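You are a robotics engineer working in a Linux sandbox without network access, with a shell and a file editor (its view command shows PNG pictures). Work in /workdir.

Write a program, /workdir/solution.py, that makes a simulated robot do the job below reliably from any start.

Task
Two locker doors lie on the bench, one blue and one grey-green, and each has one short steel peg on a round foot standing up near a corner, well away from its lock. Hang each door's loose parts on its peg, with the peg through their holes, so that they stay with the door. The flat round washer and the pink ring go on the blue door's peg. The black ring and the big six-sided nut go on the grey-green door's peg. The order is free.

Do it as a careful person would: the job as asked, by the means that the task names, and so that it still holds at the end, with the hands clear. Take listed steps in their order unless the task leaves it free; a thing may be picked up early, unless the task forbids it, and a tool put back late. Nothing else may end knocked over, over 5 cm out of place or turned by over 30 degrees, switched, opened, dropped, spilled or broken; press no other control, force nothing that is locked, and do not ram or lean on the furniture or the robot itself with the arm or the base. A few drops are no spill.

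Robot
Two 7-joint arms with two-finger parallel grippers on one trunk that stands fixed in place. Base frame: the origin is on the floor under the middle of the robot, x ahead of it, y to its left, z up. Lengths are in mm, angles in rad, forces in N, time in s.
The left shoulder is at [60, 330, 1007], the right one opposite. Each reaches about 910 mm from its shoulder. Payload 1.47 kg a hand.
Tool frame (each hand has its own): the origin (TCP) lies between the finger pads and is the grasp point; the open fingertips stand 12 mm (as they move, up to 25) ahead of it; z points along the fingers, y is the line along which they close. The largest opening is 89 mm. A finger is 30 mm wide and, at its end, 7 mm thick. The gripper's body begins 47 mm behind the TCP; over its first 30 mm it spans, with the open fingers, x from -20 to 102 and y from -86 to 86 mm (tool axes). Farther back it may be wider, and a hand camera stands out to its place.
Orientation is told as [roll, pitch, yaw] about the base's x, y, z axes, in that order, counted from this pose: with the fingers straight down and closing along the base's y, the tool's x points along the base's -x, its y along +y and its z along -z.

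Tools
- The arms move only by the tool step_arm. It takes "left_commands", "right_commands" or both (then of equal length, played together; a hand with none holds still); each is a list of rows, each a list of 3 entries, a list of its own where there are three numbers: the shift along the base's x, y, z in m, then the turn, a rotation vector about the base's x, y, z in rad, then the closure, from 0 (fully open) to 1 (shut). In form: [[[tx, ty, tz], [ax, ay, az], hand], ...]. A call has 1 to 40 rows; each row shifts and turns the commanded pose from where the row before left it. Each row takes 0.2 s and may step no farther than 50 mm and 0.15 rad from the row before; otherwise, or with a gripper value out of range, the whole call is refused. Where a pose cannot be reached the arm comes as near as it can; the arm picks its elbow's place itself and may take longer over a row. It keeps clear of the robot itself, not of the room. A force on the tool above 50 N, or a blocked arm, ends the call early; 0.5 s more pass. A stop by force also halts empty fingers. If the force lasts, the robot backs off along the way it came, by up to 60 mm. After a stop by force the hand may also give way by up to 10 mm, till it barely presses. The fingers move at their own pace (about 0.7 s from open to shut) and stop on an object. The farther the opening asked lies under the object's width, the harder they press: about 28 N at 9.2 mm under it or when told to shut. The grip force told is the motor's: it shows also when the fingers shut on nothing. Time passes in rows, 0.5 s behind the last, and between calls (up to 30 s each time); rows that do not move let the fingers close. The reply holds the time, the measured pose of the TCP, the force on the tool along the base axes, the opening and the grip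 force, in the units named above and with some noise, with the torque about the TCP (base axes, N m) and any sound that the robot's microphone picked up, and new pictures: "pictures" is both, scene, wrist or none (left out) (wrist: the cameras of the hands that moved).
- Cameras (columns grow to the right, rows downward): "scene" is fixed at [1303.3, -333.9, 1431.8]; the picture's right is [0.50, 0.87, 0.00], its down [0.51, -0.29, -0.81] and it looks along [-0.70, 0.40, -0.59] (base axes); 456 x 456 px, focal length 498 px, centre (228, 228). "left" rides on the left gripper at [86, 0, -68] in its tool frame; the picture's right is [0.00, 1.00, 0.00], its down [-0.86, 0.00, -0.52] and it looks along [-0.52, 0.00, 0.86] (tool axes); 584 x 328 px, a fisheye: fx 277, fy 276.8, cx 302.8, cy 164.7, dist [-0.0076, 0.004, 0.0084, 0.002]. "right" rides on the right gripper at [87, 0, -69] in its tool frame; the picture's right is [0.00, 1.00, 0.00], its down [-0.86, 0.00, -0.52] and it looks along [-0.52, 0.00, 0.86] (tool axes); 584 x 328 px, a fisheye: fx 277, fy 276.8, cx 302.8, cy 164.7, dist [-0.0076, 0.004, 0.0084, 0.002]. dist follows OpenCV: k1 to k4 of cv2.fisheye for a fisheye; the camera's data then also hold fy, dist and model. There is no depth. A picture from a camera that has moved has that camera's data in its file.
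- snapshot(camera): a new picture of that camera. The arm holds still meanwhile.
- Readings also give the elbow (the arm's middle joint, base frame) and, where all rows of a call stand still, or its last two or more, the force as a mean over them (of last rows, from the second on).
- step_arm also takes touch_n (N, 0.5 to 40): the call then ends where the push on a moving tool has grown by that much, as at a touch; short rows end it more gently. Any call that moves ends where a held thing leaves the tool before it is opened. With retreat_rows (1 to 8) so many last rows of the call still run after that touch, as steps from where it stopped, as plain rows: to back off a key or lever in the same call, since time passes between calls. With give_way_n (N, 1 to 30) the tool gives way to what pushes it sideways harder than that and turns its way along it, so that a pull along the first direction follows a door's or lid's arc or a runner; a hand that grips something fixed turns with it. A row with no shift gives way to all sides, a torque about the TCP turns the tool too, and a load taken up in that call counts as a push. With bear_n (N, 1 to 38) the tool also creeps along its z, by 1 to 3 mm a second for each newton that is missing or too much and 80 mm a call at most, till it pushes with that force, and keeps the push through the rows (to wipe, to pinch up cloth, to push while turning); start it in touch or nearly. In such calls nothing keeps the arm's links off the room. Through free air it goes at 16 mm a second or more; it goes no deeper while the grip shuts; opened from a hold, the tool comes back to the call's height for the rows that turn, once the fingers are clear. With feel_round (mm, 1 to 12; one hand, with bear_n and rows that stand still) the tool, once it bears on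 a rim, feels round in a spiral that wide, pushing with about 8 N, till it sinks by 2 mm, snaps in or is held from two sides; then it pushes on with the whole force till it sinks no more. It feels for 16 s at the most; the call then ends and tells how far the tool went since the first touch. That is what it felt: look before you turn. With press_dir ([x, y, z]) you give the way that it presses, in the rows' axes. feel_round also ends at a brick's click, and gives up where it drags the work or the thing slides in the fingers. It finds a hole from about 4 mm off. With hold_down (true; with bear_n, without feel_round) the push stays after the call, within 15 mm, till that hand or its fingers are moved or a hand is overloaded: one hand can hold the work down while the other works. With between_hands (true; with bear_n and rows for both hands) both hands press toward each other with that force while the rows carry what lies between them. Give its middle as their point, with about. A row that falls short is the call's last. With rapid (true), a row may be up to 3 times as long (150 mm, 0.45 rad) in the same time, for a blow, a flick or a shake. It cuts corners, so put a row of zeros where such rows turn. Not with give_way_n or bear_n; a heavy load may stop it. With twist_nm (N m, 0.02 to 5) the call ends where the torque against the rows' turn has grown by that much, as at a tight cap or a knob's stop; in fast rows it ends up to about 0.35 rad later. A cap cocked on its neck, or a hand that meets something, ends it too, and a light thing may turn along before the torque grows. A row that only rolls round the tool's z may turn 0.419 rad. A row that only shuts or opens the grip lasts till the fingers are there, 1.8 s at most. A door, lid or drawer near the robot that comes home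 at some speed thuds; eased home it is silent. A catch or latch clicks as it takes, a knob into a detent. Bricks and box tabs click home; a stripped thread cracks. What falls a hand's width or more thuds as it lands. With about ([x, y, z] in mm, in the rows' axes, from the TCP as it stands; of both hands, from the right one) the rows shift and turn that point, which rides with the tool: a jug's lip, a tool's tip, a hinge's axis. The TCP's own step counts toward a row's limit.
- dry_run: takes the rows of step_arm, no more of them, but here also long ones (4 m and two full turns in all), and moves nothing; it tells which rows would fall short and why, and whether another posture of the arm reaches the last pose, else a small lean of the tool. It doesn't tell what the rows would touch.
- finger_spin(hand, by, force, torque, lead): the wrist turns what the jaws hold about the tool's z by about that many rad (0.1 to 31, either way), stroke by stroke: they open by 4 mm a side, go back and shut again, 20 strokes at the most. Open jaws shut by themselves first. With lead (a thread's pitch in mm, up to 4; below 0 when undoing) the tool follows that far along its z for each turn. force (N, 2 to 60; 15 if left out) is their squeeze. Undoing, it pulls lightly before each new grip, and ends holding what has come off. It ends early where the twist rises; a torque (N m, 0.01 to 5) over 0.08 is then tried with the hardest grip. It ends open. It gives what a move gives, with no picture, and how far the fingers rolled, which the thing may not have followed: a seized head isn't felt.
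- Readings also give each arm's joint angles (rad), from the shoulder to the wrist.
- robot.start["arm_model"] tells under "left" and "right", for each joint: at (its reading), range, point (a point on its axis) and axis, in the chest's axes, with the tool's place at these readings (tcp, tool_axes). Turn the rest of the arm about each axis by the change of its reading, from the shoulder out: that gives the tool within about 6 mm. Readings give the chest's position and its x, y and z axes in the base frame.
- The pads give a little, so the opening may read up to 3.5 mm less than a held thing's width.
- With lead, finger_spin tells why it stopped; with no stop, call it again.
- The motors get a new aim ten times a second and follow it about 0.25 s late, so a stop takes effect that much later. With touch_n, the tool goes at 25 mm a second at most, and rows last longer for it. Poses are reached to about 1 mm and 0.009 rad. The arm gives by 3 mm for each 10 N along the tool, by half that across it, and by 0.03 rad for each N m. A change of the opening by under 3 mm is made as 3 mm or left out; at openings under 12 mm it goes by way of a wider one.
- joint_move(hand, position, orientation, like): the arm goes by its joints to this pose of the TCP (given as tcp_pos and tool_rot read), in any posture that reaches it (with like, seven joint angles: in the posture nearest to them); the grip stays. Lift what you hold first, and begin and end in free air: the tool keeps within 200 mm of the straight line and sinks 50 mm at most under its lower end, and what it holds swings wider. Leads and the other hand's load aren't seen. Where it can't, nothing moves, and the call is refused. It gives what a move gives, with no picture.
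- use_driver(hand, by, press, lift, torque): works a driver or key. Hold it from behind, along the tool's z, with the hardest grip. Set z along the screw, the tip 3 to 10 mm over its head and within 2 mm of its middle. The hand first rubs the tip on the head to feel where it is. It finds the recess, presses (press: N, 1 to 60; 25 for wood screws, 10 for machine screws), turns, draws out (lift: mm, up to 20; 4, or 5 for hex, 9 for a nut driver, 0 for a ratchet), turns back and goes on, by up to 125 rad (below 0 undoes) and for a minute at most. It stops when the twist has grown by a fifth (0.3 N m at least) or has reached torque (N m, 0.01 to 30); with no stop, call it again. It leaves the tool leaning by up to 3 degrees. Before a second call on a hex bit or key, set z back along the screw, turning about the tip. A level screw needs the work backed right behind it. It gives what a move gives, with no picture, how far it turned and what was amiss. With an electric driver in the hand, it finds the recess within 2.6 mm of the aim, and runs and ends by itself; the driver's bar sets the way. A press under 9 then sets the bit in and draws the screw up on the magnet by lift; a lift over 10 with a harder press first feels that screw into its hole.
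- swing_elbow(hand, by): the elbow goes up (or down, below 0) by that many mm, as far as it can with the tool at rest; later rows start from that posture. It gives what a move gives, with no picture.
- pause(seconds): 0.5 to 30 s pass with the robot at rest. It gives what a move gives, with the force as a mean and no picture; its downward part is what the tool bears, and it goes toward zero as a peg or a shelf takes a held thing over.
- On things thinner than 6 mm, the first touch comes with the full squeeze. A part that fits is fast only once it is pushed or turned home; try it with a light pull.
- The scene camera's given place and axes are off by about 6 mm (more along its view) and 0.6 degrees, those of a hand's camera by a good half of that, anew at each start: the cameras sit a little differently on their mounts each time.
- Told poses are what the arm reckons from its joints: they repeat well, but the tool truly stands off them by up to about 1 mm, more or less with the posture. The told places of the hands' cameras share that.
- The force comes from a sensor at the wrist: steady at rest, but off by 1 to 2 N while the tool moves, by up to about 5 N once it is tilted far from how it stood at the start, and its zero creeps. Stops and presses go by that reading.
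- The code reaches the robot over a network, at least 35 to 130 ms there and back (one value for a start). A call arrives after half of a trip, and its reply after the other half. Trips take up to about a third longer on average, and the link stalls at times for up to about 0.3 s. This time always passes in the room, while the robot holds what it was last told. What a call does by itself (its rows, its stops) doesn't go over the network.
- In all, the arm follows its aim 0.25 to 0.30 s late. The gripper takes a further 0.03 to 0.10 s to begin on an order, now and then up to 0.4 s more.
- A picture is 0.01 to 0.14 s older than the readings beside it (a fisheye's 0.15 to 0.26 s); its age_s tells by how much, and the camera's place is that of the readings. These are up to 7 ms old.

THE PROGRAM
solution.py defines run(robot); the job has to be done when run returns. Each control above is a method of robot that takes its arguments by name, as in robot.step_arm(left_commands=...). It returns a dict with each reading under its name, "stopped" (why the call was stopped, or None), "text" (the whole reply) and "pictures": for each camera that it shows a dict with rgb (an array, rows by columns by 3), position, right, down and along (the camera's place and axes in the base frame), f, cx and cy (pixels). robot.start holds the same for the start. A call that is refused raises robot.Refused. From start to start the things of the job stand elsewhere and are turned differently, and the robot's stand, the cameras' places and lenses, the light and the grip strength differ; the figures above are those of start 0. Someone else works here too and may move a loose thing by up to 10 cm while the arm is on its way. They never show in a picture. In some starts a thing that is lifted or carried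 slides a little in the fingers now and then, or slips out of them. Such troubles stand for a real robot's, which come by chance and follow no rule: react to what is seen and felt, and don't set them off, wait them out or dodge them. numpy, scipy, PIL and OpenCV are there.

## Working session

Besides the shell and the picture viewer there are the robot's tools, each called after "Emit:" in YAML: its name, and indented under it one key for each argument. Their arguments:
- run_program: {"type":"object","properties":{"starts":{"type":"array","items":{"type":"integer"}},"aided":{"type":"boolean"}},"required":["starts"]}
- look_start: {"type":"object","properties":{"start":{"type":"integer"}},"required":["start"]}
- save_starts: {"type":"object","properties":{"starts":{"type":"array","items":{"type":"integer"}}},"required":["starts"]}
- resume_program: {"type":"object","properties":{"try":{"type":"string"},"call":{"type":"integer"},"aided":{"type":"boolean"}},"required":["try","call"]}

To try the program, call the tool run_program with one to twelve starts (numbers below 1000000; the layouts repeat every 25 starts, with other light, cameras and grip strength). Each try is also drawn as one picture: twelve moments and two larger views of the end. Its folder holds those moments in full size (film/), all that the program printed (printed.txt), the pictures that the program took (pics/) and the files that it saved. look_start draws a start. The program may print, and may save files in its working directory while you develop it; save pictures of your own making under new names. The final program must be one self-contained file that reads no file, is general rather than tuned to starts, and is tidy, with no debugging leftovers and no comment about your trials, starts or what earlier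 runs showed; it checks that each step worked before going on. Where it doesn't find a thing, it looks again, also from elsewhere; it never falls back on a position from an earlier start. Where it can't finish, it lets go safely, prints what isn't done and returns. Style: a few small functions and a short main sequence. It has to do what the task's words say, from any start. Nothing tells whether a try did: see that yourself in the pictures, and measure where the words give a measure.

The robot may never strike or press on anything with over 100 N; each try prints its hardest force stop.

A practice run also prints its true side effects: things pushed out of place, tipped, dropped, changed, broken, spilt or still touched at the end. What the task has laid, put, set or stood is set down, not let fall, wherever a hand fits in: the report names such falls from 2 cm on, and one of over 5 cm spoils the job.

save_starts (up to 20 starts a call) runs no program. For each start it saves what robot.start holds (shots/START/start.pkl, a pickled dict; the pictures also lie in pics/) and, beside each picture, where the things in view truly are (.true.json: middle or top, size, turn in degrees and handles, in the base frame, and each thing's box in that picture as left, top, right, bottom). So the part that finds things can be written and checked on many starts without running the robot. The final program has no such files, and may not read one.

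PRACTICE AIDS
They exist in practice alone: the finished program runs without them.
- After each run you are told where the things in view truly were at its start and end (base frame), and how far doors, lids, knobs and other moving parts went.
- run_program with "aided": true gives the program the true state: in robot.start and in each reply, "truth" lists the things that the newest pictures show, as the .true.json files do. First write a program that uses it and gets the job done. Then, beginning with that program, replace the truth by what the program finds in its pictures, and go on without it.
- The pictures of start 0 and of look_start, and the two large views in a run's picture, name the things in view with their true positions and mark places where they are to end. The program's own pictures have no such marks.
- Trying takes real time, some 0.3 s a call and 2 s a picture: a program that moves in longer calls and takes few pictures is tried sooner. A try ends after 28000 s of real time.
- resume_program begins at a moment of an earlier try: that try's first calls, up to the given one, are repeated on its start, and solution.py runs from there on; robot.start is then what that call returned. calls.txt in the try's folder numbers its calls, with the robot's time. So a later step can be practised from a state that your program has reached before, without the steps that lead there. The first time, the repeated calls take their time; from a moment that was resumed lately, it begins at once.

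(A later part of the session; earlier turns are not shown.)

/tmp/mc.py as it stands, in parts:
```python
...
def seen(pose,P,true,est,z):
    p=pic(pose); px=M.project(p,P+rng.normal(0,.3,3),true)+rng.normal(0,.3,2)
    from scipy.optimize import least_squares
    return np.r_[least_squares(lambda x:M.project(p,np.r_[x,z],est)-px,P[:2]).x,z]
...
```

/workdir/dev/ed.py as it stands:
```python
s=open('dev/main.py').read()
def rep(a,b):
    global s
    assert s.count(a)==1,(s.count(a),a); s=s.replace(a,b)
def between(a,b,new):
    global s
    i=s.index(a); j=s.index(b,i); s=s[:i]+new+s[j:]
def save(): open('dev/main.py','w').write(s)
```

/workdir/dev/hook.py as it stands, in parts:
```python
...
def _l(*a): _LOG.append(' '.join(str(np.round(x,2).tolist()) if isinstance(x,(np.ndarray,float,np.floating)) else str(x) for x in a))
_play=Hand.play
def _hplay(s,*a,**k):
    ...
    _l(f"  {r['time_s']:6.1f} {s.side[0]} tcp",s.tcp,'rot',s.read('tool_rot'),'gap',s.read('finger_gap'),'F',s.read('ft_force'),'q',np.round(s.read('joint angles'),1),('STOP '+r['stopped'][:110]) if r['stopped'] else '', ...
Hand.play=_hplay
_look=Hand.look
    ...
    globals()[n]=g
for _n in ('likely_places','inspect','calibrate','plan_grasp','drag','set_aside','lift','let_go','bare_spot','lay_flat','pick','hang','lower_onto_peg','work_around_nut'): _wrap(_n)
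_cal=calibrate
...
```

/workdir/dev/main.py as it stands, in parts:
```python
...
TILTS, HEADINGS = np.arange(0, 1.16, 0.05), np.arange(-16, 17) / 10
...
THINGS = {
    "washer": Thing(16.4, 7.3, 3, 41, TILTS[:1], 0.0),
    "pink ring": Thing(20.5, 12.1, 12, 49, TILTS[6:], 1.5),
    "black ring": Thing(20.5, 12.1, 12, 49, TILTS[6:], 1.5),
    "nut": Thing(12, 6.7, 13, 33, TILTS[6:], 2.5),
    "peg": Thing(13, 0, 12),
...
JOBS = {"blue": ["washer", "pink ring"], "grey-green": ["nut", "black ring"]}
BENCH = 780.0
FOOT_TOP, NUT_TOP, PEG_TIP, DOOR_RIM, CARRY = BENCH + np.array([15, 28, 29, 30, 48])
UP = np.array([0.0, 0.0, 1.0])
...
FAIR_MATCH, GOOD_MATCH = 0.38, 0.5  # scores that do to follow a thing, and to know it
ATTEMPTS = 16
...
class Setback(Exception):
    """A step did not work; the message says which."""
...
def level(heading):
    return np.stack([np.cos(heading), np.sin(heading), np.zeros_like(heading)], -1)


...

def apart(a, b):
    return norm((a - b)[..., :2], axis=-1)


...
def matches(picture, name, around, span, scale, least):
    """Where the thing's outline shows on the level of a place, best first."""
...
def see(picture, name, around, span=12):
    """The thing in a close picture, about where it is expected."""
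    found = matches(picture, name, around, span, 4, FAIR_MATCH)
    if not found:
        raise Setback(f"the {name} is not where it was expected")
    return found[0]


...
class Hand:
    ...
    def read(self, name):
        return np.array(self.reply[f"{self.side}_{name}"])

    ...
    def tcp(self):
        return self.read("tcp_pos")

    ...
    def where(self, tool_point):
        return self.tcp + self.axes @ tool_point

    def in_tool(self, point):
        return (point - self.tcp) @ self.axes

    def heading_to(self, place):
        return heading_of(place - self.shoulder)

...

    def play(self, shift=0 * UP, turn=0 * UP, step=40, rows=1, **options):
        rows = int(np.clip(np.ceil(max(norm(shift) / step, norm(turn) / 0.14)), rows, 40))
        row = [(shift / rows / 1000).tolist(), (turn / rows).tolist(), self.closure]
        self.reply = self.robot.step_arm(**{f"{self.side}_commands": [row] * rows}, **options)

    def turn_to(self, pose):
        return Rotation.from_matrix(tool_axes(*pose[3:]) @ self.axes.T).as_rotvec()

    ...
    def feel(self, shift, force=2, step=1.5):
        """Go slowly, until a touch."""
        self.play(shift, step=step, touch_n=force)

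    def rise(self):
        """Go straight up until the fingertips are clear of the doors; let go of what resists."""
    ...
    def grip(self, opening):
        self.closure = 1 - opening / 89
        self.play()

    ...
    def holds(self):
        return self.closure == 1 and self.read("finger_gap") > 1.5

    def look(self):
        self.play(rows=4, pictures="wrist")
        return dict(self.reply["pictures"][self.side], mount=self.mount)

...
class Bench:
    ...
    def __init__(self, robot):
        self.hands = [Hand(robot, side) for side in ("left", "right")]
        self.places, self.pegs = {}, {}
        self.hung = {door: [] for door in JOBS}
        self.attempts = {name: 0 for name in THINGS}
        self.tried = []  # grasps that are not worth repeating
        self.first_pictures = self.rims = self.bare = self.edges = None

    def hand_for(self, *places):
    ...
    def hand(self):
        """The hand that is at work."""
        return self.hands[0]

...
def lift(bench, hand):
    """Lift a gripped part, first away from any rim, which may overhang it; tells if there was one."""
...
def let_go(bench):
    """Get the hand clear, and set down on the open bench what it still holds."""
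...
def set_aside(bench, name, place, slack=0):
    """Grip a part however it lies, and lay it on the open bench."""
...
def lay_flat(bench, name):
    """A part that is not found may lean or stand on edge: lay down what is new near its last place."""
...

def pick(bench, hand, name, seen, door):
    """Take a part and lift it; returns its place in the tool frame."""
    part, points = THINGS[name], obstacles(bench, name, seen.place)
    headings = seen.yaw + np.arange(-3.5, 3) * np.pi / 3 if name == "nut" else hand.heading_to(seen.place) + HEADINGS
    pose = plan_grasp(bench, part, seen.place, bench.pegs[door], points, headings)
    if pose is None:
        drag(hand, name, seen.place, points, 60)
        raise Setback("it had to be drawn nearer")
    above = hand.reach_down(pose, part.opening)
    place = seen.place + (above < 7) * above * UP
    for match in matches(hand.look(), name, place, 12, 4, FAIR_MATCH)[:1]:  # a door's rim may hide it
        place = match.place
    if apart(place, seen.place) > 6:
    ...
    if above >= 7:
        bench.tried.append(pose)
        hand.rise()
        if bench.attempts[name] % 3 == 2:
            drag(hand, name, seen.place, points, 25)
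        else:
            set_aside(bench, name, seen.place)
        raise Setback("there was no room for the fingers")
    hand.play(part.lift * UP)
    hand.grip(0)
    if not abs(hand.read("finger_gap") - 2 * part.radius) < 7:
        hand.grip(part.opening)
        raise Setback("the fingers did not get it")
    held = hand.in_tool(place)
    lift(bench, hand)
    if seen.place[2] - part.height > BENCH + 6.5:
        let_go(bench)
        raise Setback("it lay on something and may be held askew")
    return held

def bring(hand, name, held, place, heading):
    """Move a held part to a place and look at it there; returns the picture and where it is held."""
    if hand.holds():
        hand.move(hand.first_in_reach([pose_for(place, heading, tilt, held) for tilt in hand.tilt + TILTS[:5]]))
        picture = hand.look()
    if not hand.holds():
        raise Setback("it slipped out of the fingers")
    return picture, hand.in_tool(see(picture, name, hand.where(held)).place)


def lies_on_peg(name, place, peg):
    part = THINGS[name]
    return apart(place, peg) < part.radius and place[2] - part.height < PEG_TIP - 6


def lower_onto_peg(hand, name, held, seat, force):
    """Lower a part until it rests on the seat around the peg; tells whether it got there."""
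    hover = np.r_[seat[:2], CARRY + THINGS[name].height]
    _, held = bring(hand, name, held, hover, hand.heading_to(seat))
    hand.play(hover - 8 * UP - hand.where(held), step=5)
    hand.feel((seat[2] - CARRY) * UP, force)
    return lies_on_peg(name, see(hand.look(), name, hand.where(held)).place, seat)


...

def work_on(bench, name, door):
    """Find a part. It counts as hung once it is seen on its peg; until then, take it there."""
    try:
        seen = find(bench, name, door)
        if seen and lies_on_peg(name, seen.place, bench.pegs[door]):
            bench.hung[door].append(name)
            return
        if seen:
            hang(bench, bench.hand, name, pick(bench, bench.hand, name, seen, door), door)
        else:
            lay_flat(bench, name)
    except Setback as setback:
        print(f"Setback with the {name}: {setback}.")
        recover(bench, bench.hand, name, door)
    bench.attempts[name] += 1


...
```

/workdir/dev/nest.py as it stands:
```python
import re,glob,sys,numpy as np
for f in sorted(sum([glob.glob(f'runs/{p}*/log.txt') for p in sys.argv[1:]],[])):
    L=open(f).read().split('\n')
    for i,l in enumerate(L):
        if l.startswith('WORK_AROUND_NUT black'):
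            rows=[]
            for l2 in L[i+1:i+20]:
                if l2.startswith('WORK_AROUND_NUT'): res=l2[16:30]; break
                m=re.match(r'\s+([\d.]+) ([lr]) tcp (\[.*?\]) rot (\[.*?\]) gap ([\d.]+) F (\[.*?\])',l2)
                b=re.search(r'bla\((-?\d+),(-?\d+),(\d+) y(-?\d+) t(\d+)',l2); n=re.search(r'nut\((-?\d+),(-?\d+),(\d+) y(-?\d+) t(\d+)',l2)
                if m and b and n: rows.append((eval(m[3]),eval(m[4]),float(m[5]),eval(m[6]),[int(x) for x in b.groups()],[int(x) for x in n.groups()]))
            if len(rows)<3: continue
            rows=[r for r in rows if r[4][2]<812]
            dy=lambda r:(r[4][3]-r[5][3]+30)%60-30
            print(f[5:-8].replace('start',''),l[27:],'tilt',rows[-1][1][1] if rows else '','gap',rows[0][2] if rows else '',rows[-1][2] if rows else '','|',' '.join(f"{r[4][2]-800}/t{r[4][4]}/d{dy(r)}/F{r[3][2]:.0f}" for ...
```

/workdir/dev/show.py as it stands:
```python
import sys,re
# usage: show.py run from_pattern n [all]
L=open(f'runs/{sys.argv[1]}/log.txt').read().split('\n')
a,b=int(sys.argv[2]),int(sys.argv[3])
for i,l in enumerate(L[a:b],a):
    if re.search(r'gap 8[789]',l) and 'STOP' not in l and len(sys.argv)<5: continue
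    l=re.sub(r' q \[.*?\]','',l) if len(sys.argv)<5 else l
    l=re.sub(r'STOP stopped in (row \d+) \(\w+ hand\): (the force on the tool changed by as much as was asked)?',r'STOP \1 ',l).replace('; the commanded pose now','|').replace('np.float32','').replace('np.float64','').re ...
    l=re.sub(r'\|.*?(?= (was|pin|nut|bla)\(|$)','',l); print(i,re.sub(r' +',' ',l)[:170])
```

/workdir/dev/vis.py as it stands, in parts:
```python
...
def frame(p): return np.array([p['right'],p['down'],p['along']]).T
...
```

```bash
cd /workdir && cp dev/main.py dev/main_v5.py && python3 - <<'E'
import sys
sys.path.insert(0,'dev')
import ed
ed.between('''    def play(self''','''    def turn_to''','''    def send(self, shifts, turns, about=None, **options):
        """Play rows of shifts and turns; about is a point of the tool frame."""
        if about is not None:
            options["about"] = (self.axes @ about).tolist()
        if "bear_n" in options:
            options["press_dir"] = [0, 0, -1]
        rows = [[(shift / 1000).tolist(), turn.tolist(), self.closure]
                for shift, turn in zip(*np.broadcast_arrays(shifts, turns))]
        self.reply = self.robot.step_arm(**{f"{self.side}_commands": rows}, **options)

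    def play(self, shift=0 * UP, turn=0 * UP, step=40, rows=1, **options):
        rows = int(np.clip(np.ceil(max(norm(shift) / step, norm(turn) / 0.14)), rows, 40))
        self.send([shift / rows] * rows, turn / rows, **options)

''')
ed.between('''def lower_onto_peg''','''def work_on''','''def rock_down(hand, about, force):
    """Press down while the hand rocks round a point, which eases a tight fit; returns how far it sank."""
    count, start = np.arange(21), hand.tcp[2]
    leans = 0.015 * np.minimum(np.minimum(count, count[::-1]), 4)[:, None] * level(count * np.pi / 4)
    hand.send(0 * UP, np.diff(leans, axis=0), about, bear_n=force)
    return start - hand.tcp[2]


def press_home(hand, underside):
    for _ in range(4):
        if hand.where(underside)[2] > FOOT_TOP + 1 and hand.holds() and rock_down(hand, underside, 10) < 1:
            return


def lower_onto_peg(hand, name, held, seat):
    """Lower a part until it rests on the seat around the peg."""
    hover = np.r_[seat[:2], CARRY + THINGS[name].height]
    _, held = bring(hand, name, held, hover, hand.heading_to(seat))
    hand.play(hover - 8 * UP - hand.where(held), step=5)
    hand.feel((seat[2] - CARRY) * UP)
    if name == "black ring":  # the nut may stick in it
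        press_home(hand, hand.in_tool(hand.where(held) - THINGS[name].height * UP))
    return held


def work_around_nut(hand, name, held, nut, side):
    """Work a ring, held by two flats, down around the nut.

    The ring's hole has six flats that just fit the nut's. One of them is dipped beside the nut and
    pushes it against the peg, and twisting lines the two up. Then the ring is levelled and pressed.
    """
    part, straight = THINGS[name], hand.heading_to(nut.place)
    heading = min(facing_flats(nut.yaw + np.pi / 2), key=lambda h: abs(h - straight))
    push = side * level(heading + np.pi / 2)
    dip, twists = 0.25 * np.cross(push, UP), 0.07 * np.diff([0, 2, 3, 1, -1, -3, -2, 0, 2, 0, -2, 0, 1, 0, -1, 0])
    _, held = bring(hand, name, held, np.r_[nut.place[:2], CARRY + part.height], heading)
    underside, edge = (hand.in_tool(hand.where(held) - part.height * UP - back * push) for back in (0, part.hole))
    hand.play(nut.place - (part.hole + 4) * push + 10 * UP - hand.where(edge), dip, rows=3, about=edge)
    hand.feel(-20 * UP)
    hand.play(1.2 * UP)
    hand.feel(12 * push, 4, step=1)
    hand.send(0.1 * push, np.outer(twists, UP), underside)
    hand.feel(-5 * UP, 3, step=1)
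    half_way_in = hand.where(underside)[2]
    hand.play(push, -dip, rows=8, about=underside, bear_n=4)
    rock_down(hand, underside, 5)
    if hand.where(underside)[2] < half_way_in + 0.5:
        hand.play(-2.5 * push)
        press_home(hand, underside)
    return held


def hang(bench, hand, name, held, door):
    """Carry a part to its peg, seat it there and let go."""
    peg, hung, height = bench.pegs[door], bench.hung[door], THINGS[name].height
    short_of_peg = np.r_[peg[:2], CARRY + height] - 58 * level(hand.heading_to(peg))
    for side in (1, -1) * 3:
        picture, held = bring(hand, name, held, short_of_peg, hand.heading_to(peg))
        if "nut" in hung and not matches(picture, "nut", np.r_[peg[:2], NUT_TOP], 20, 4, GOOD_MATCH):
            hung.remove("nut")  # it has come up in the ring, so the two are lowered together
        seat = np.r_[peg[:2], FOOT_TOP + sum(THINGS[other].height for other in hung)]
        base = see(picture, hung[-1] if hung else "peg", seat, 20)
        peg[:2] = base.place[:2]
        if "nut" in hung:
            held = work_around_nut(hand, name, held, base, side)
        else:
            held = lower_onto_peg(hand, name, held, base.place)
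        bench.places[name] = see(hand.look(), name, hand.where(held)).place
        if lies_on_peg(name, bench.places[name], peg):
            hand.grip(THINGS[name].opening)
            hand.rise()
            return
        hand.rise()
    raise Setback("it did not go onto the peg")


''')
ed.rep('''def apart(a, b):''','''def facing_flats(direction):
    """The directions in which the flats of a six-sided thing face, given one of them."""
    return direction + np.arange(-6, 7) * np.pi / 3


def apart(a, b):''')
ed.rep('''    headings = seen.yaw + np.arange(-3.5, 3) * np.pi / 3 if name == "nut" else hand.heading_to(seen.place) + HEADINGS
''','''    square = {"nut": [seen.yaw + np.pi / 2], "black ring": bench.ring_headings}.get(name)
    headings = facing_flats(square[0]) if square else hand.heading_to(seen.place) + HEADINGS
''')
ed.between('''    hand.play(part.lift * UP)
    hand.grip(0)
    if not abs''','''def bring''','''    take_hold(bench, hand, name, pose[3])
    held = hand.in_tool(place)
    lift(bench, hand)
    if seen.place[2] - part.height > BENCH + 6.5 and bench.attempts[name] % 3:
        let_go(bench)
        raise Setback("it lay on something and may be held askew")
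    return held


''')
ed.rep('''def pick(bench''','''def take_hold(bench, hand, name, heading):
    """Shut the fingers on a part. The black ring feels six-sided and sits firmly only if held by its
    flats; the fingers' gap tells how far these are turned from the pads, but not which way."""
    part = THINGS[name]
    hand.play(part.lift * UP)
    hand.grip(0)
    gap = hand.read("finger_gap")
    if abs(gap - 2 * part.radius) > 7:
        hand.grip(part.opening)
        raise Setback("the fingers did not get it")
    skew = np.pi / 6 - np.arccos(min(gap / (2 * part.radius), 1))
    if name == "black ring" and skew > 0.09 and bench.attempts[name] < ATTEMPTS / 2:
        bench.ring_headings = bench.ring_headings[1:] or [heading + skew, heading - skew]
        hand.grip(part.opening)
        raise Setback("it has to be taken by its flats")


def pick(bench''')
ed.rep('''        self.tried = []  # grasps that are not worth repeating
''','''        self.tried = []  # grasps that are not worth repeating
        self.ring_headings = []  # grasps that may meet the black ring's flats
''')
ed.rep('''        if seen:
            hang(bench, bench.hand, name, pick(bench, bench.hand, name, seen, door), door)
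        else:
            lay_flat(bench, name)
''','''        if not seen:
            lay_flat(bench, name)
        elif name != ring and ring in bench.places and apart(bench.places[ring], bench.pegs[door]) < 12:
            name = ring
            set_aside(bench, ring, bench.places[ring])
            raise Setback("it had to make way on the peg")
        else:
            hang(bench, bench.hand, name, pick(bench, bench.hand, name, seen, door), door)
''')
ed.rep('''until then, take it there."""
    try:''','''until then, take it there."""
    ring = JOBS[door][-1]
    try:''')
ed.save()
h=open('dev/hook.py').read()
h=h.replace('_play=Hand.play','_play=Hand.send').replace('Hand.play=_hplay','Hand.send=_hplay').replace("'lower_onto_peg','work_around_nut'","'lower_onto_peg','work_around_nut','press_home'")
open('dev/hook.py','w').write(h)
E
grep -n "yaws = " dev/main.py; cat dev/main.py dev/hook.py > solution.py; python3 -c "import solution"
```

```text
159:    yaws = np.arange(6 * scale if name == "nut" else 1) * np.pi / (18 * scale)
```

```bash
cd /workdir && python3 - <<'E'
import sys
sys.path.insert(0,'dev')
import ed
ed.rep('''        if hand.where(underside)[2] > FOOT_TOP + 1 and hand.holds() and rock_down(hand, underside, 10) < 1:
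''','''        if rock_down(hand, underside, 10) < 1 or hand.where(underside)[2] < FOOT_TOP + 1:
''')
ed.rep('''    """Lower a part until it rests on the seat around the peg."""''','''    """Lower a part toward its seat around the peg; returns where it has come to rest."""''')
ed.rep('''THINGS[name].height * UP))
    return held
''','''THINGS[name].height * UP))
    return see(hand.look(), name, hand.where(held)).place
''')
ed.rep('''held by two flats, down around the nut.
''','''held by two flats, down around the nut; returns where it has come to rest.
''')
ed.rep('''    if hand.where(underside)[2] < half_way_in + 0.5:
        hand.play(-2.5 * push)
        press_home(hand, underside)
    return held
''','''    if hand.where(underside)[2] > half_way_in + 0.5:
        return np.r_[hand.where(held)[:2], NUT_TOP + part.height]
    hand.play(-2.5 * push)
    press_home(hand, underside)
    return hand.where(held)
''')
ed.between('''        if "nut" in hung:
            held = work''','''    raise Setback("it did not go onto''','''        place = (work_around_nut(hand, name, held, base, side) if "nut" in hung
                 else lower_onto_peg(hand, name, held, base.place))
        if lies_on_peg(name, place, peg):
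            bench.places[name] = place
            hand.grip(THINGS[name].opening)
            hand.rise()
            return
        held = hand.in_tool(place)
        hand.rise()
''')
ed.rep('''    if seen.place[2] - part.height > BENCH + 6.5 and bench.attempts[name] % 3:
''','''    may_hide_nut = name == "black ring" and not bench.hung[door]
    if seen.place[2] - part.height > BENCH + 6.5 and not may_hide_nut:
''')
ed.save()
E
cat dev/main.py dev/hook.py > solution.py; python3 -c "import solution"
```

```text
(no output)
```

Emit:
run_program:
  starts: [50,53,15,16,17]
  aided: true

```text
start 50: the program ran to its end; ended at 498 s after 256 calls; force stops 0; side effects: none; picture: runs/024_start50/film.png
truly, at the start (base frame, mm): washer middle [722.0, 383.0, 781.0], turned 85.0 degrees; blue locker door's stay stud middle [754.0, 145.0, 796.0], turned -90.0 degrees; handle ring middle [624.0, 8.0, 786.0], turned -152.0 degrees; black handle ring middle [850.0, -165.0, 786.0], turned -94.0 degrees; teal locker door's stay stud middle [754.0, -325.0, 796.0], turned -90.0 degrees; big nut middle [692.0, -120.0, 786.0], turned -154.0 degrees
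truly, at the end (base frame, mm): washer middle [754.0, 145.0, 796.0], turned 52.0 degrees; blue locker door's stay stud middle [754.0, 145.0, 796.0], turned -90.0 degrees; handle ring middle [754.0, 146.0, 804.0], turned -148.0 degrees; black handle ring middle [756.0, -323.0, 801.0], turned -122.0 degrees; teal locker door's stay stud middle [754.0, -325.0, 796.0], turned -90.0 degrees; big nut middle [756.0, -323.0, 801.0], turned -122.0 degrees; near latch rod of the teal locker door middle [756.0, -483.0, 793.0], slid to 0.0 (shut 0.0, open 16.0)
truly, parts that move: near latch rod of the teal locker door slides from 0 (shut) to 16 (open) mm: 0 at the start, 0 to 0 on the way, 0 at the end; middle bench drawer slides from 0 (shut) to 328 (open) mm: 0 at the start, 0 to 0 on the way, 0 at the end; near latch rod of the blue locker door slides from 0 (shut) to 16 (open) mm: 0 at the start, 0 to 0 on the way, -0 at the end; right bench drawer slides from 0 (shut) to 328 (open) mm: 0 at the start, 0 to 0 on the way, 0 at the end; far latch rod of the teal locker door slides from 0 (shut) to 16 (open) mm: 0 at the start, 0 to 0 on the way, 0 at the end; latch spindle of the blue locker door turns from 0 (shut) to 60 (open) degrees: 0 at the start, 0 to 0 on the way, -0 at the end; far latch rod of the blue locker door slides from 0 (shut) to 16 (open) mm: -0 at the start, -0 to -0 on the way, -0 at the end; left bench drawer slides from 0 (shut) to 328 (open) mm: 0 at the start, 0 to 0 on the way, 0 at the end
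Setback with the washer: it did not come up with the fingers.
Setback with the nut: stopped in row 4 (right hand): the held thing left the tool.
Setback with the black ring: it has to be taken by its flats.
TRUE washer [0, 0] z795 t0 | pink ring [0, 1] z798 t0 | nut [2, 2] z795 t0 | black ring [2, 2] z795 t0

start 53: the program ran to its end; ended at 470 s after 238 calls; force stops 0; side effects: none; picture: runs/024_start53/film.png
truly, at the start (base frame, mm): washer middle [691.0, 162.0, 781.0], turned -142.0 degrees; blue locker door's stay stud middle [620.0, 53.0, 796.0], turned -90.0 degrees; handle ring middle [583.0, -253.0, 786.0], turned 119.0 degrees; black handle ring middle [929.0, -218.0, 786.0], turned -167.0 degrees; teal locker door's stay stud middle [620.0, -417.0, 796.0], turned -90.0 degrees; big nut middle [500.0, -285.0, 786.0], turned -174.0 degrees; near latch rod of the blue locker door middle [622.0, -105.0, 793.0], slid to 0.0 (shut 0.0, open 16.0); slotted screw middle [660.0, -547.0, 822.0], turned 90.0 degrees; blue locker door middle [760.0, -32.0, 795.0], turned -90.0 degrees; near latch rod of the teal locker door middle [622.0, -575.0, 793.0], slid to 0.0 (shut 0.0, open 16.0); latch spindle of the blue locker door middle [760.0, -77.0, 809.0], turned to 0.0 degrees (shut 0.0, open 60.0); middle bench drawer middle [640.0, -240.0, 650.0], slid to 0.0 (shut 0.0, open 328.0); teal locker door middle [760.0, -502.0, 795.0], turned -90.0 degrees; lock cover middle [760.0, -547.0, 804.0], turned -90.0 degrees
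truly, at the end (base frame, mm): washer middle [620.0, 53.0, 796.0], turned -165.0 degrees; blue locker door's stay stud middle [620.0, 53.0, 796.0], turned -90.0 degrees; handle ring middle [620.0, 53.0, 804.0], turned 154.0 degrees; black handle ring middle [622.0, -415.0, 801.0], turned 166.0 degrees; teal locker door's stay stud middle [620.0, -417.0, 796.0], turned -90.0 degrees; big nut middle [622.0, -415.0, 801.0], turned 166.0 degrees; slotted screw middle [660.0, -547.0, 822.0], turned 90.0 degrees; near latch rod of the teal locker door middle [622.0, -575.0, 793.0], slid to 0.0 (shut 0.0, open 16.0); lock cover middle [760.0, -547.0, 804.0], turned -90.0 degrees; teal locker door middle [760.0, -502.0, 795.0], turned -90.0 degrees
truly, parts that move: near latch rod of the blue locker door slides from 0 (shut) to 16 (open) mm: 0 at the start, 0 to 0 on the way, 0 at the end; near latch rod of the teal locker door slides from 0 (shut) to 16 (open) mm: 0 at the start, 0 to 0 on the way, 0 at the end; latch spindle of the blue locker door turns from 0 (shut) to 60 (open) degrees: 0 at the start, 0 to 0 on the way, 0 at the end; middle bench drawer slides from 0 (shut) to 328 (open) mm: 0 at the start, 0 to 0 on the way, 0 at the end; right bench drawer slides from 0 (shut) to 328 (open) mm: 0 at the start, 0 to 0 on the way, 0 at the end; far latch rod of the teal locker door slides from 0 (shut) to 16 (open) mm: 0 at the start, 0 to 0 on the way, -0 at the end; far latch rod of the blue locker door slides from 0 (shut) to 16 (open) mm: -0 at the start, -0 to -0 on the way, 0 at the end; left bench drawer slides from 0 (shut) to 328 (open) mm: 0 at the start, 0 to 0 on the way, 0 at the end
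Setback with the black ring: it did not come up with the fingers.
Setback with the black ring: it had to be drawn nearer.
TRUE washer [0, 0] z795 t0 | pink ring [0, 0] z798 t0 | nut [2, 2] z795 t0 | black ring [2, 2] z795 t0

start 15: the program ran to its end; ended at 374 s after 192 calls; force stops 0; side effects: none; picture: runs/024_start15/film.png
truly, at the start (base frame, mm): washer middle [578.0, 538.0, 781.0], turned -172.0 degrees; blue locker door's stay stud middle [559.0, 145.0, 796.0], turned -90.0 degrees; handle ring middle [621.0, -137.0, 786.0], turned 53.0 degrees; black handle ring middle [765.0, -173.0, 786.0], turned -78.0 degrees; teal locker door's stay stud middle [559.0, -325.0, 796.0], turned -90.0 degrees; big nut middle [597.0, -230.0, 786.0], turned 62.0 degrees; slotted screw middle [599.0, -455.0, 822.0], turned 90.0 degrees; near latch rod of the teal locker door middle [561.0, -483.0, 793.0], slid to 0.0 (shut 0.0, open 16.0); teal locker door middle [699.0, -410.0, 795.0], turned -90.0 degrees; lock cover middle [699.0, -455.0, 804.0], turned -90.0 degrees; near latch rod of the blue locker door middle [561.0, -13.0, 793.0], slid to 0.0 (shut 0.0, open 16.0); middle bench drawer middle [640.0, -190.0, 650.0], slid to 0.0 (shut 0.0, open 328.0); latch spindle of the blue locker door middle [699.0, 15.0, 809.0], turned to 0.0 degrees (shut 0.0, open 60.0); blue locker door middle [699.0, 60.0, 795.0], turned -90.0 degrees
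truly, at the end (base frame, mm): washer middle [558.0, 145.0, 796.0], turned 136.0 degrees; blue locker door's stay stud middle [559.0, 145.0, 796.0], turned -90.0 degrees; handle ring middle [559.0, 145.0, 804.0], turned 104.0 degrees; black handle ring middle [559.0, -323.0, 801.0], turned -62.0 degrees; teal locker door's stay stud middle [559.0, -325.0, 796.0], turned -90.0 degrees; big nut middle [559.0, -323.0, 801.0], turned -2.0 degrees; slotted screw middle [599.0, -455.0, 822.0], turned 90.0 degrees; near latch rod of the teal locker door middle [561.0, -483.0, 793.0], slid to 0.0 (shut 0.0, open 16.0); lock cover middle [699.0, -455.0, 804.0], turned -90.0 degrees; teal locker door middle [699.0, -410.0, 795.0], turned -90.0 degrees; hardwood block middle [779.0, -635.0, 805.0], turned -177.0 degrees; punch middle [799.0, -735.0, 791.0], turned -3.0 degrees; right bench drawer middle [640.0, -684.0, 650.0], slid to 0.0 (shut 0.0, open 328.0)
truly, parts that move: near latch rod of the teal locker door slides from 0 (shut) to 16 (open) mm: 0 at the start, 0 to 0 on the way, 0 at the end; near latch rod of the blue locker door slides from 0 (shut) to 16 (open) mm: 0 at the start, 0 to 0 on the way, 0 at the end; middle bench drawer slides from 0 (shut) to 328 (open) mm: 0 at the start, 0 to 0 on the way, 0 at the end; latch spindle of the blue locker door turns from 0 (shut) to 60 (open) degrees: 0 at the start, 0 to 0 on the way, 0 at the end; right bench drawer slides from 0 (shut) to 328 (open) mm: 0 at the start, 0 to 0 on the way, 0 at the end; far latch rod of the teal locker door slides from 0 (shut) to 16 (open) mm: 0 at the start, 0 to 0 on the way, -0 at the end; far latch rod of the blue locker door slides from 0 (shut) to 16 (open) mm: -0 at the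 start, -0 to -0 on the way, 0 at the end; left bench drawer slides from 0 (shut) to 328 (open) mm: 0 at the start, 0 to 0 on the way, 0 at the end
TRUE washer [-1, 0] z795 t0 | pink ring [0, 0] z798 t0 | nut [0, 2] z795 t0 | black ring [0, 2] z795 t0

start 16: the program ran to its end; ended at 407 s after 212 calls; force stops 0; side effects: none; picture: runs/024_start16/film.png
truly, at the start (base frame, mm): washer middle [635.0, 392.0, 781.0], turned 53.0 degrees; blue locker door's stay stud middle [608.0, 95.0, 796.0], turned -90.0 degrees; handle ring middle [615.0, -187.0, 786.0], turned -34.0 degrees; black handle ring middle [895.0, -244.0, 786.0], turned -105.0 degrees; teal locker door's stay stud middle [608.0, -375.0, 796.0], turned -90.0 degrees; big nut middle [771.0, -226.0, 786.0], turned 107.0 degrees; near latch rod of the blue locker door middle [610.0, -63.0, 793.0], slid to 0.0 (shut 0.0, open 16.0); blue locker door middle [748.0, 10.0, 795.0], turned -90.0 degrees; latch spindle of the blue locker door middle [748.0, -35.0, 809.0], turned to 0.0 degrees (shut 0.0, open 60.0); slotted screw middle [648.0, -505.0, 822.0], turned 90.0 degrees; near latch rod of the teal locker door middle [610.0, -533.0, 793.0], slid to 0.0 (shut 0.0, open 16.0); left bench drawer middle [690.0, 253.0, 650.0], slid to 0.0 (shut 0.0, open 328.0)
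truly, at the end (base frame, mm): washer middle [607.0, 94.0, 796.0], turned 45.0 degrees; blue locker door's stay stud middle [608.0, 95.0, 796.0], turned -90.0 degrees; handle ring middle [608.0, 94.0, 804.0], turned 0.0 degrees; black handle ring middle [609.0, -373.0, 801.0], turned -127.0 degrees; teal locker door's stay stud middle [608.0, -375.0, 796.0], turned -90.0 degrees; big nut middle [609.0, -373.0, 801.0], turned 113.0 degrees; near latch rod of the teal locker door middle [610.0, -533.0, 793.0], slid to 0.0 (shut 0.0, open 16.0); slotted screw middle [648.0, -505.0, 822.0], turned 90.0 degrees; lock cover middle [748.0, -505.0, 804.0], turned -90.0 degrees; teal locker door middle [748.0, -460.0, 795.0], turned -90.0 degrees
truly, parts that move: near latch rod of the blue locker door slides from 0 (shut) to 16 (open) mm: 0 at the start, 0 to 0 on the way, 0 at the end; latch spindle of the blue locker door turns from 0 (shut) to 60 (open) degrees: 0 at the start, 0 to 0 on the way, 0 at the end; near latch rod of the teal locker door slides from 0 (shut) to 16 (open) mm: 0 at the start, 0 to 0 on the way, 0 at the end; left bench drawer slides from 0 (shut) to 328 (open) mm: 0 at the start, 0 to 0 on the way, 0 at the end; far latch rod of the teal locker door slides from 0 (shut) to 16 (open) mm: 0 at the start, 0 to 0 on the way, 0 at the end; middle bench drawer slides from 0 (shut) to 328 (open) mm: 0 at the start, 0 to 0 on the way, 0 at the end; far latch rod of the blue locker door slides from 0 (shut) to 16 (open) mm: -0 at the start, -0 to -0 on the way, 0 at the end; vice jaw slides from 0 (shut) to 80 (open) mm: 0 at the start, 0 to 0 on the way, 0 at the end
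Setback with the washer: it did not come up with the fingers.
TRUE washer [-1, -1] z795 t0 | pink ring [0, -1] z798 t0 | nut [1, 2] z795 t0 | black ring [1, 2] z795 t0

start 17: the program ran to its end; ended at 496 s after 254 calls; force stops 0; side effects: none; picture: runs/024_start17/film.png
truly, at the start (base frame, mm): washer middle [619.0, 511.0, 781.0], turned 55.0 degrees; blue locker door's stay stud middle [620.0, 144.0, 796.0], turned -90.0 degrees; handle ring middle [703.0, -206.0, 786.0], turned 33.0 degrees; black handle ring middle [831.0, -156.0, 786.0], turned -28.0 degrees; teal locker door's stay stud middle [620.0, -326.0, 796.0], turned -90.0 degrees; big nut middle [525.0, -129.0, 786.0], turned -82.0 degrees; near latch rod of the blue locker door middle [622.0, -14.0, 793.0], slid to 0.0 (shut 0.0, open 16.0); near latch rod of the teal locker door middle [622.0, -484.0, 793.0], slid to 0.0 (shut 0.0, open 16.0); latch spindle of the blue locker door middle [760.0, 14.0, 809.0], turned to 0.0 degrees (shut 0.0, open 60.0); blue locker door middle [760.0, 59.0, 795.0], turned -90.0 degrees; middle bench drawer middle [640.0, -140.0, 650.0], slid to 0.0 (shut 0.0, open 328.0)
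truly, at the end (base frame, mm): washer middle [620.0, 144.0, 796.0], turned 20.0 degrees; blue locker door's stay stud middle [620.0, 144.0, 796.0], turned -90.0 degrees; handle ring middle [621.0, 145.0, 804.0], turned 62.0 degrees; black handle ring middle [622.0, -324.0, 801.0], turned -63.0 degrees; teal locker door's stay stud middle [620.0, -326.0, 796.0], turned -90.0 degrees; big nut middle [622.0, -324.0, 801.0], turned -123.0 degrees; near latch rod of the teal locker door middle [622.0, -484.0, 793.0], slid to 0.0 (shut 0.0, open 16.0); slotted screw middle [660.0, -456.0, 822.0], turned 90.0 degrees; lock cover middle [760.0, -456.0, 804.0], turned -90.0 degrees; teal locker door middle [760.0, -411.0, 795.0], turned -90.0 degrees; right bench drawer middle [640.0, -634.0, 650.0], slid to 0.0 (shut 0.0, open 328.0); left bench drawer middle [641.0, 353.0, 650.0], slid to 0.0 (shut 0.0, open 328.0)
truly, parts that move: near latch rod of the blue locker door slides from 0 (shut) to 16 (open) mm: 0 at the start, 0 to 0 on the way, -0 at the end; near latch rod of the teal locker door slides from 0 (shut) to 16 (open) mm: 0 at the start, 0 to 0 on the way, 0 at the end; latch spindle of the blue locker door turns from 0 (shut) to 60 (open) degrees: 0 at the start, 0 to 0 on the way, -0 at the end; middle bench drawer slides from 0 (shut) to 328 (open) mm: 0 at the start, 0 to 0 on the way, 0 at the end; left bench drawer slides from 0 (shut) to 328 (open) mm: 0 at the start, 0 to 0 on the way, 0 at the end; right bench drawer slides from 0 (shut) to 328 (open) mm: 0 at the start, 0 to 0 on the way, 0 at the end; far latch rod of the teal locker door slides from 0 (shut) to 16 (open) mm: 0 at the start, 0 to 0 on the way, 0 at the end; far latch rod of the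 blue locker door slides from 0 (shut) to 16 (open) mm: -0 at the start, -0 to -0 on the way, -0 at the end
Setback with the washer: the fingers did not get it.
Setback with the washer: it did not come up with the fingers.
Setback with the black ring: it has to be taken by its flats.
TRUE washer [0, 0] z795 t0 | pink ring [1, 1] z798 t0 | nut [2, 2] z795 t0 | black ring [2, 2] z795 t0
```

```bash
cd /workdir && for r in 024_start50 024_start16 024_start17 021_start14 024_start53; do echo == $r; N=$(grep -n "LIFT SETBACK" runs/$r/log.txt | head -1 | cut -d: -f1); python3 dev/show.py $r $((N-7)) $((N+1)) | cut -c1-200; done; python3 dev/nest.py 024 | cut -c1-230
```

```text
== 024_start50
128  171.9 l tcp [722.0 382.6 805.5] rot [0.0 -0.0 -3.07] gap 32.3 F [0.7 -0.4 1.7] was(722,382,780 y84 t0)
129 LIFT
130  172.7 l tcp [721.3 383.1 806.0] rot [-0.0 -0.01 -3.06] gap 32.3 F [-0.1 0.3 -0.1] was(721,382,780 y84 t0)
131  174.5 l tcp [722.3 383.1 833.9] rot [-0.0 -0.0 -3.06] gap 0.0 F [0.2 0.2 0.3] STOP row 8 the held thing left the tool; the commanded pose is now the measured one 
132  175.5 l tcp [722.3 383.1 833.9] rot [-0.0 -0.0 -3.06] gap 9.9 F [0.1 0.3 0.1] 
133  176.5 l tcp [722.0 383.3 855.3] rot [-0.0 -0.0 -3.06] gap 9.9 F [0.0 0.3 0.0] 
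134 LIFT SETBACK it did not come up with the fingers
135 PICK SETBACK it did not come up with the fingers
== 024_start16
124  161.7 l tcp [635.2 392.9 805.6] rot [-0.01 0.0 -3.03] gap 32.8 F [0.3 -0.7 2.3] was(635,393,780 y53 t1)
125 LIFT
126  162.8 l tcp [634.2 393.8 807.5] rot [-0.0 0.0 -3.03] gap 0.0 F [-1.0 0.3 2.7] STOP row 1 the held thing left the tool; the commanded pose is now the measured one was(635
127  163.7 l tcp [634.1 392.8 816.6] rot [0.0 0.0 -3.03] gap 0.0 F [-0.1 0.1 0.1] STOP row 3 the held thing left the tool; the commanded pose is now the measured one was(635,
128  164.8 l tcp [634.2 392.8 816.6] rot [-0.0 0.0 -3.03] gap 9.9 F [0.2 0.2 -0.1] was(635,402,780 y68 t0)
129  166.0 l tcp [635.2 392.8 855.3] rot [0.0 0.0 -3.03] gap 9.9 F [0.0 0.0 -0.2] 
130 LIFT SETBACK it did not come up with the fingers
131 PICK SETBACK it did not come up with the fingers
== 024_start17
167  205.7 l tcp [673.1 562.5 805.3] rot [0.0 0.0 -2.78] gap 32.3 F [0.3 0.1 2.4] was(672,563,780 y56 t1)
168 LIFT
169  206.6 l tcp [675.5 561.0 812.3] rot [0.0 0.01 -2.78] gap 3.5 F [0.7 -0.2 2.6] was(670,571,780 y61 t0)
170  207.6 l tcp [672.4 562.3 815.7] rot [0.0 -0.0 -2.78] gap 0.0 F [0.2 -0.2 -0.3] STOP row 3 the held thing left the tool; the commanded pose is now the measured one was(67
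171  208.6 l tcp [672.7 562.5 815.6] rot [0.0 -0.0 -2.78] gap 9.9 F [0.4 -0.2 -0.2] was(670,571,780 y61 t0)
172  209.9 l tcp [672.4 561.8 855.0] rot [0.0 -0.0 -2.78] gap 9.9 F [0.5 -0.3 -0.4] 
173 LIFT SETBACK it did not come up with the fingers
174 PICK SETBACK it did not come up with the fingers
== 021_start14
174  211.7 l tcp [664.1 430.7 805.2] rot [-0.0 0.0 -2.98] gap 31.9 F [0.5 -0.9 1.8] was(663,431,780 y-68 t1)
175 LIFT
176  212.4 l tcp [665.6 430.0 810.5] rot [-0.0 0.01 -2.98] gap 19.1 F [1.1 -1.3 2.7] was(662,437,779 y-61 t6)
177  212.8 l tcp [663.6 431.2 807.0] rot [-0.0 0.0 -2.98] gap 0.0 F [-0.6 -0.6 2.3] STOP row 1 the held thing left the tool; the commanded pose is now the measured one was(66
178  214.1 l tcp [663.6 431.2 807.9] rot [-0.01 0.0 -2.98] gap 9.9 F [0.5 -0.1 1.6] was(662,442,780 y-59 t0)
179  215.5 l tcp [664.0 431.1 854.3] rot [-0.01 0.0 -2.98] gap 9.9 F [0.1 -0.6 -0.1] 
180 LIFT SETBACK it did not come up with the fingers
181 PICK SETBACK it did not come up with the fingers
== 024_start53
294  321.0 r tcp [911.5 -230.3 862.4] rot [0.0 0.95 -2.51] gap 48.7 F [-0.2 0.3 -0.3] 
295  329.3 r tcp [911.6 -230.8 806.1] rot [0.0 0.95 -2.51] gap 48.7 F [-0.2 0.2 0.8] STOP row 38 bla(929,-218,780 y-167 t0)
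296  330.1 r tcp [911.5 -230.4 807.3] rot [0.0 0.95 -2.51] gap 48.7 F [-0.4 -0.2 0.0] bla(929,-218,780 y-167 t0)
297  331.3 r tcp [911.7 -230.2 807.1] rot [0.0 0.95 -2.51] gap 0.0 F [-0.4 0.3 -0.3] bla(945,-205,780 y-179 t0)
298 LIFT
299  332.9 r tcp [912.1 -230.4 857.5] rot [0.0 0.95 -2.51] gap 0.0 F [-0.1 0.1 -0.3] 
300 LIFT SETBACK it did not come up with the fingers
301 SET_ASIDE SETBACK it did not come up with the fingers
024_15 [-4.72, 0.8, 15.47] tilt 0.3 gap 35.5 35.5 | 1/t14/d1/F0 2/t14/d1/F0 2/t14/d1/F-0 2/t14/d1/F0 2/t14/d1/F0 6/t0/d0/F2 2/t0/d0/F3 2/t0/d0/F2 -4/t0/d0/F4 -> [559.65, -3
024_16 [-6.27, -1.11, 17.07] tilt 0.61 gap 35.6 35.6 | 2/t13/d-1/F1 3/t13/d-1/F0 3/t13/d0/F-0 3/t13/d-1/F-0 2/t13/d-1/F0 6/t1/d0/F2 2/t1/d0/F5 2/t1/d0/F4 -1/t1/d0/F9 -5/t1/d0/F9 -> [609.61, -3
024_17 [-3.99, 0.91, 15.91] tilt 0.36 gap 35.6 35.6 | 1/t15/d1/F1 2/t15/d1/F0 2/t14/d1/F0 2/t15/d1/F1 1/t15/d1/F0 6/t0/d0/F3 2/t0/d0/F3 2/t0/d0/F3 -3/t1/d0/F5 -5/t0/d0/F10 -> [621.99, -3
024_50 [-6.17, 0.34, 15.8] tilt 0.45 gap 35.6 35.6 | 1/t15/d-1/F-0 2/t14/d-1/F-1 2/t14/d-1/F-1 2/t15/d-1/F-1 1/t15/d-1/F-0 6/t0/d0/F2 2/t0/d0/F3 1/t0/d0/F3 -5/t0/d0/F6 -> [754.78, -3
024_53 [-5.41, -0.02, 16.71] tilt 0.61 gap 35.5 35.5 | 3/t14/d-1/F0 4/t14/d-1/F-0 4/t14/d0/F-0 4/t14/d0/F-0 3/t14/d0/F0 6/t1/d0/F3 2/t1/d0/F4 2/t1/d0/F3 -1/t1/d0/F8 -5/t1/d0/F8 -> [621.62, -4
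```

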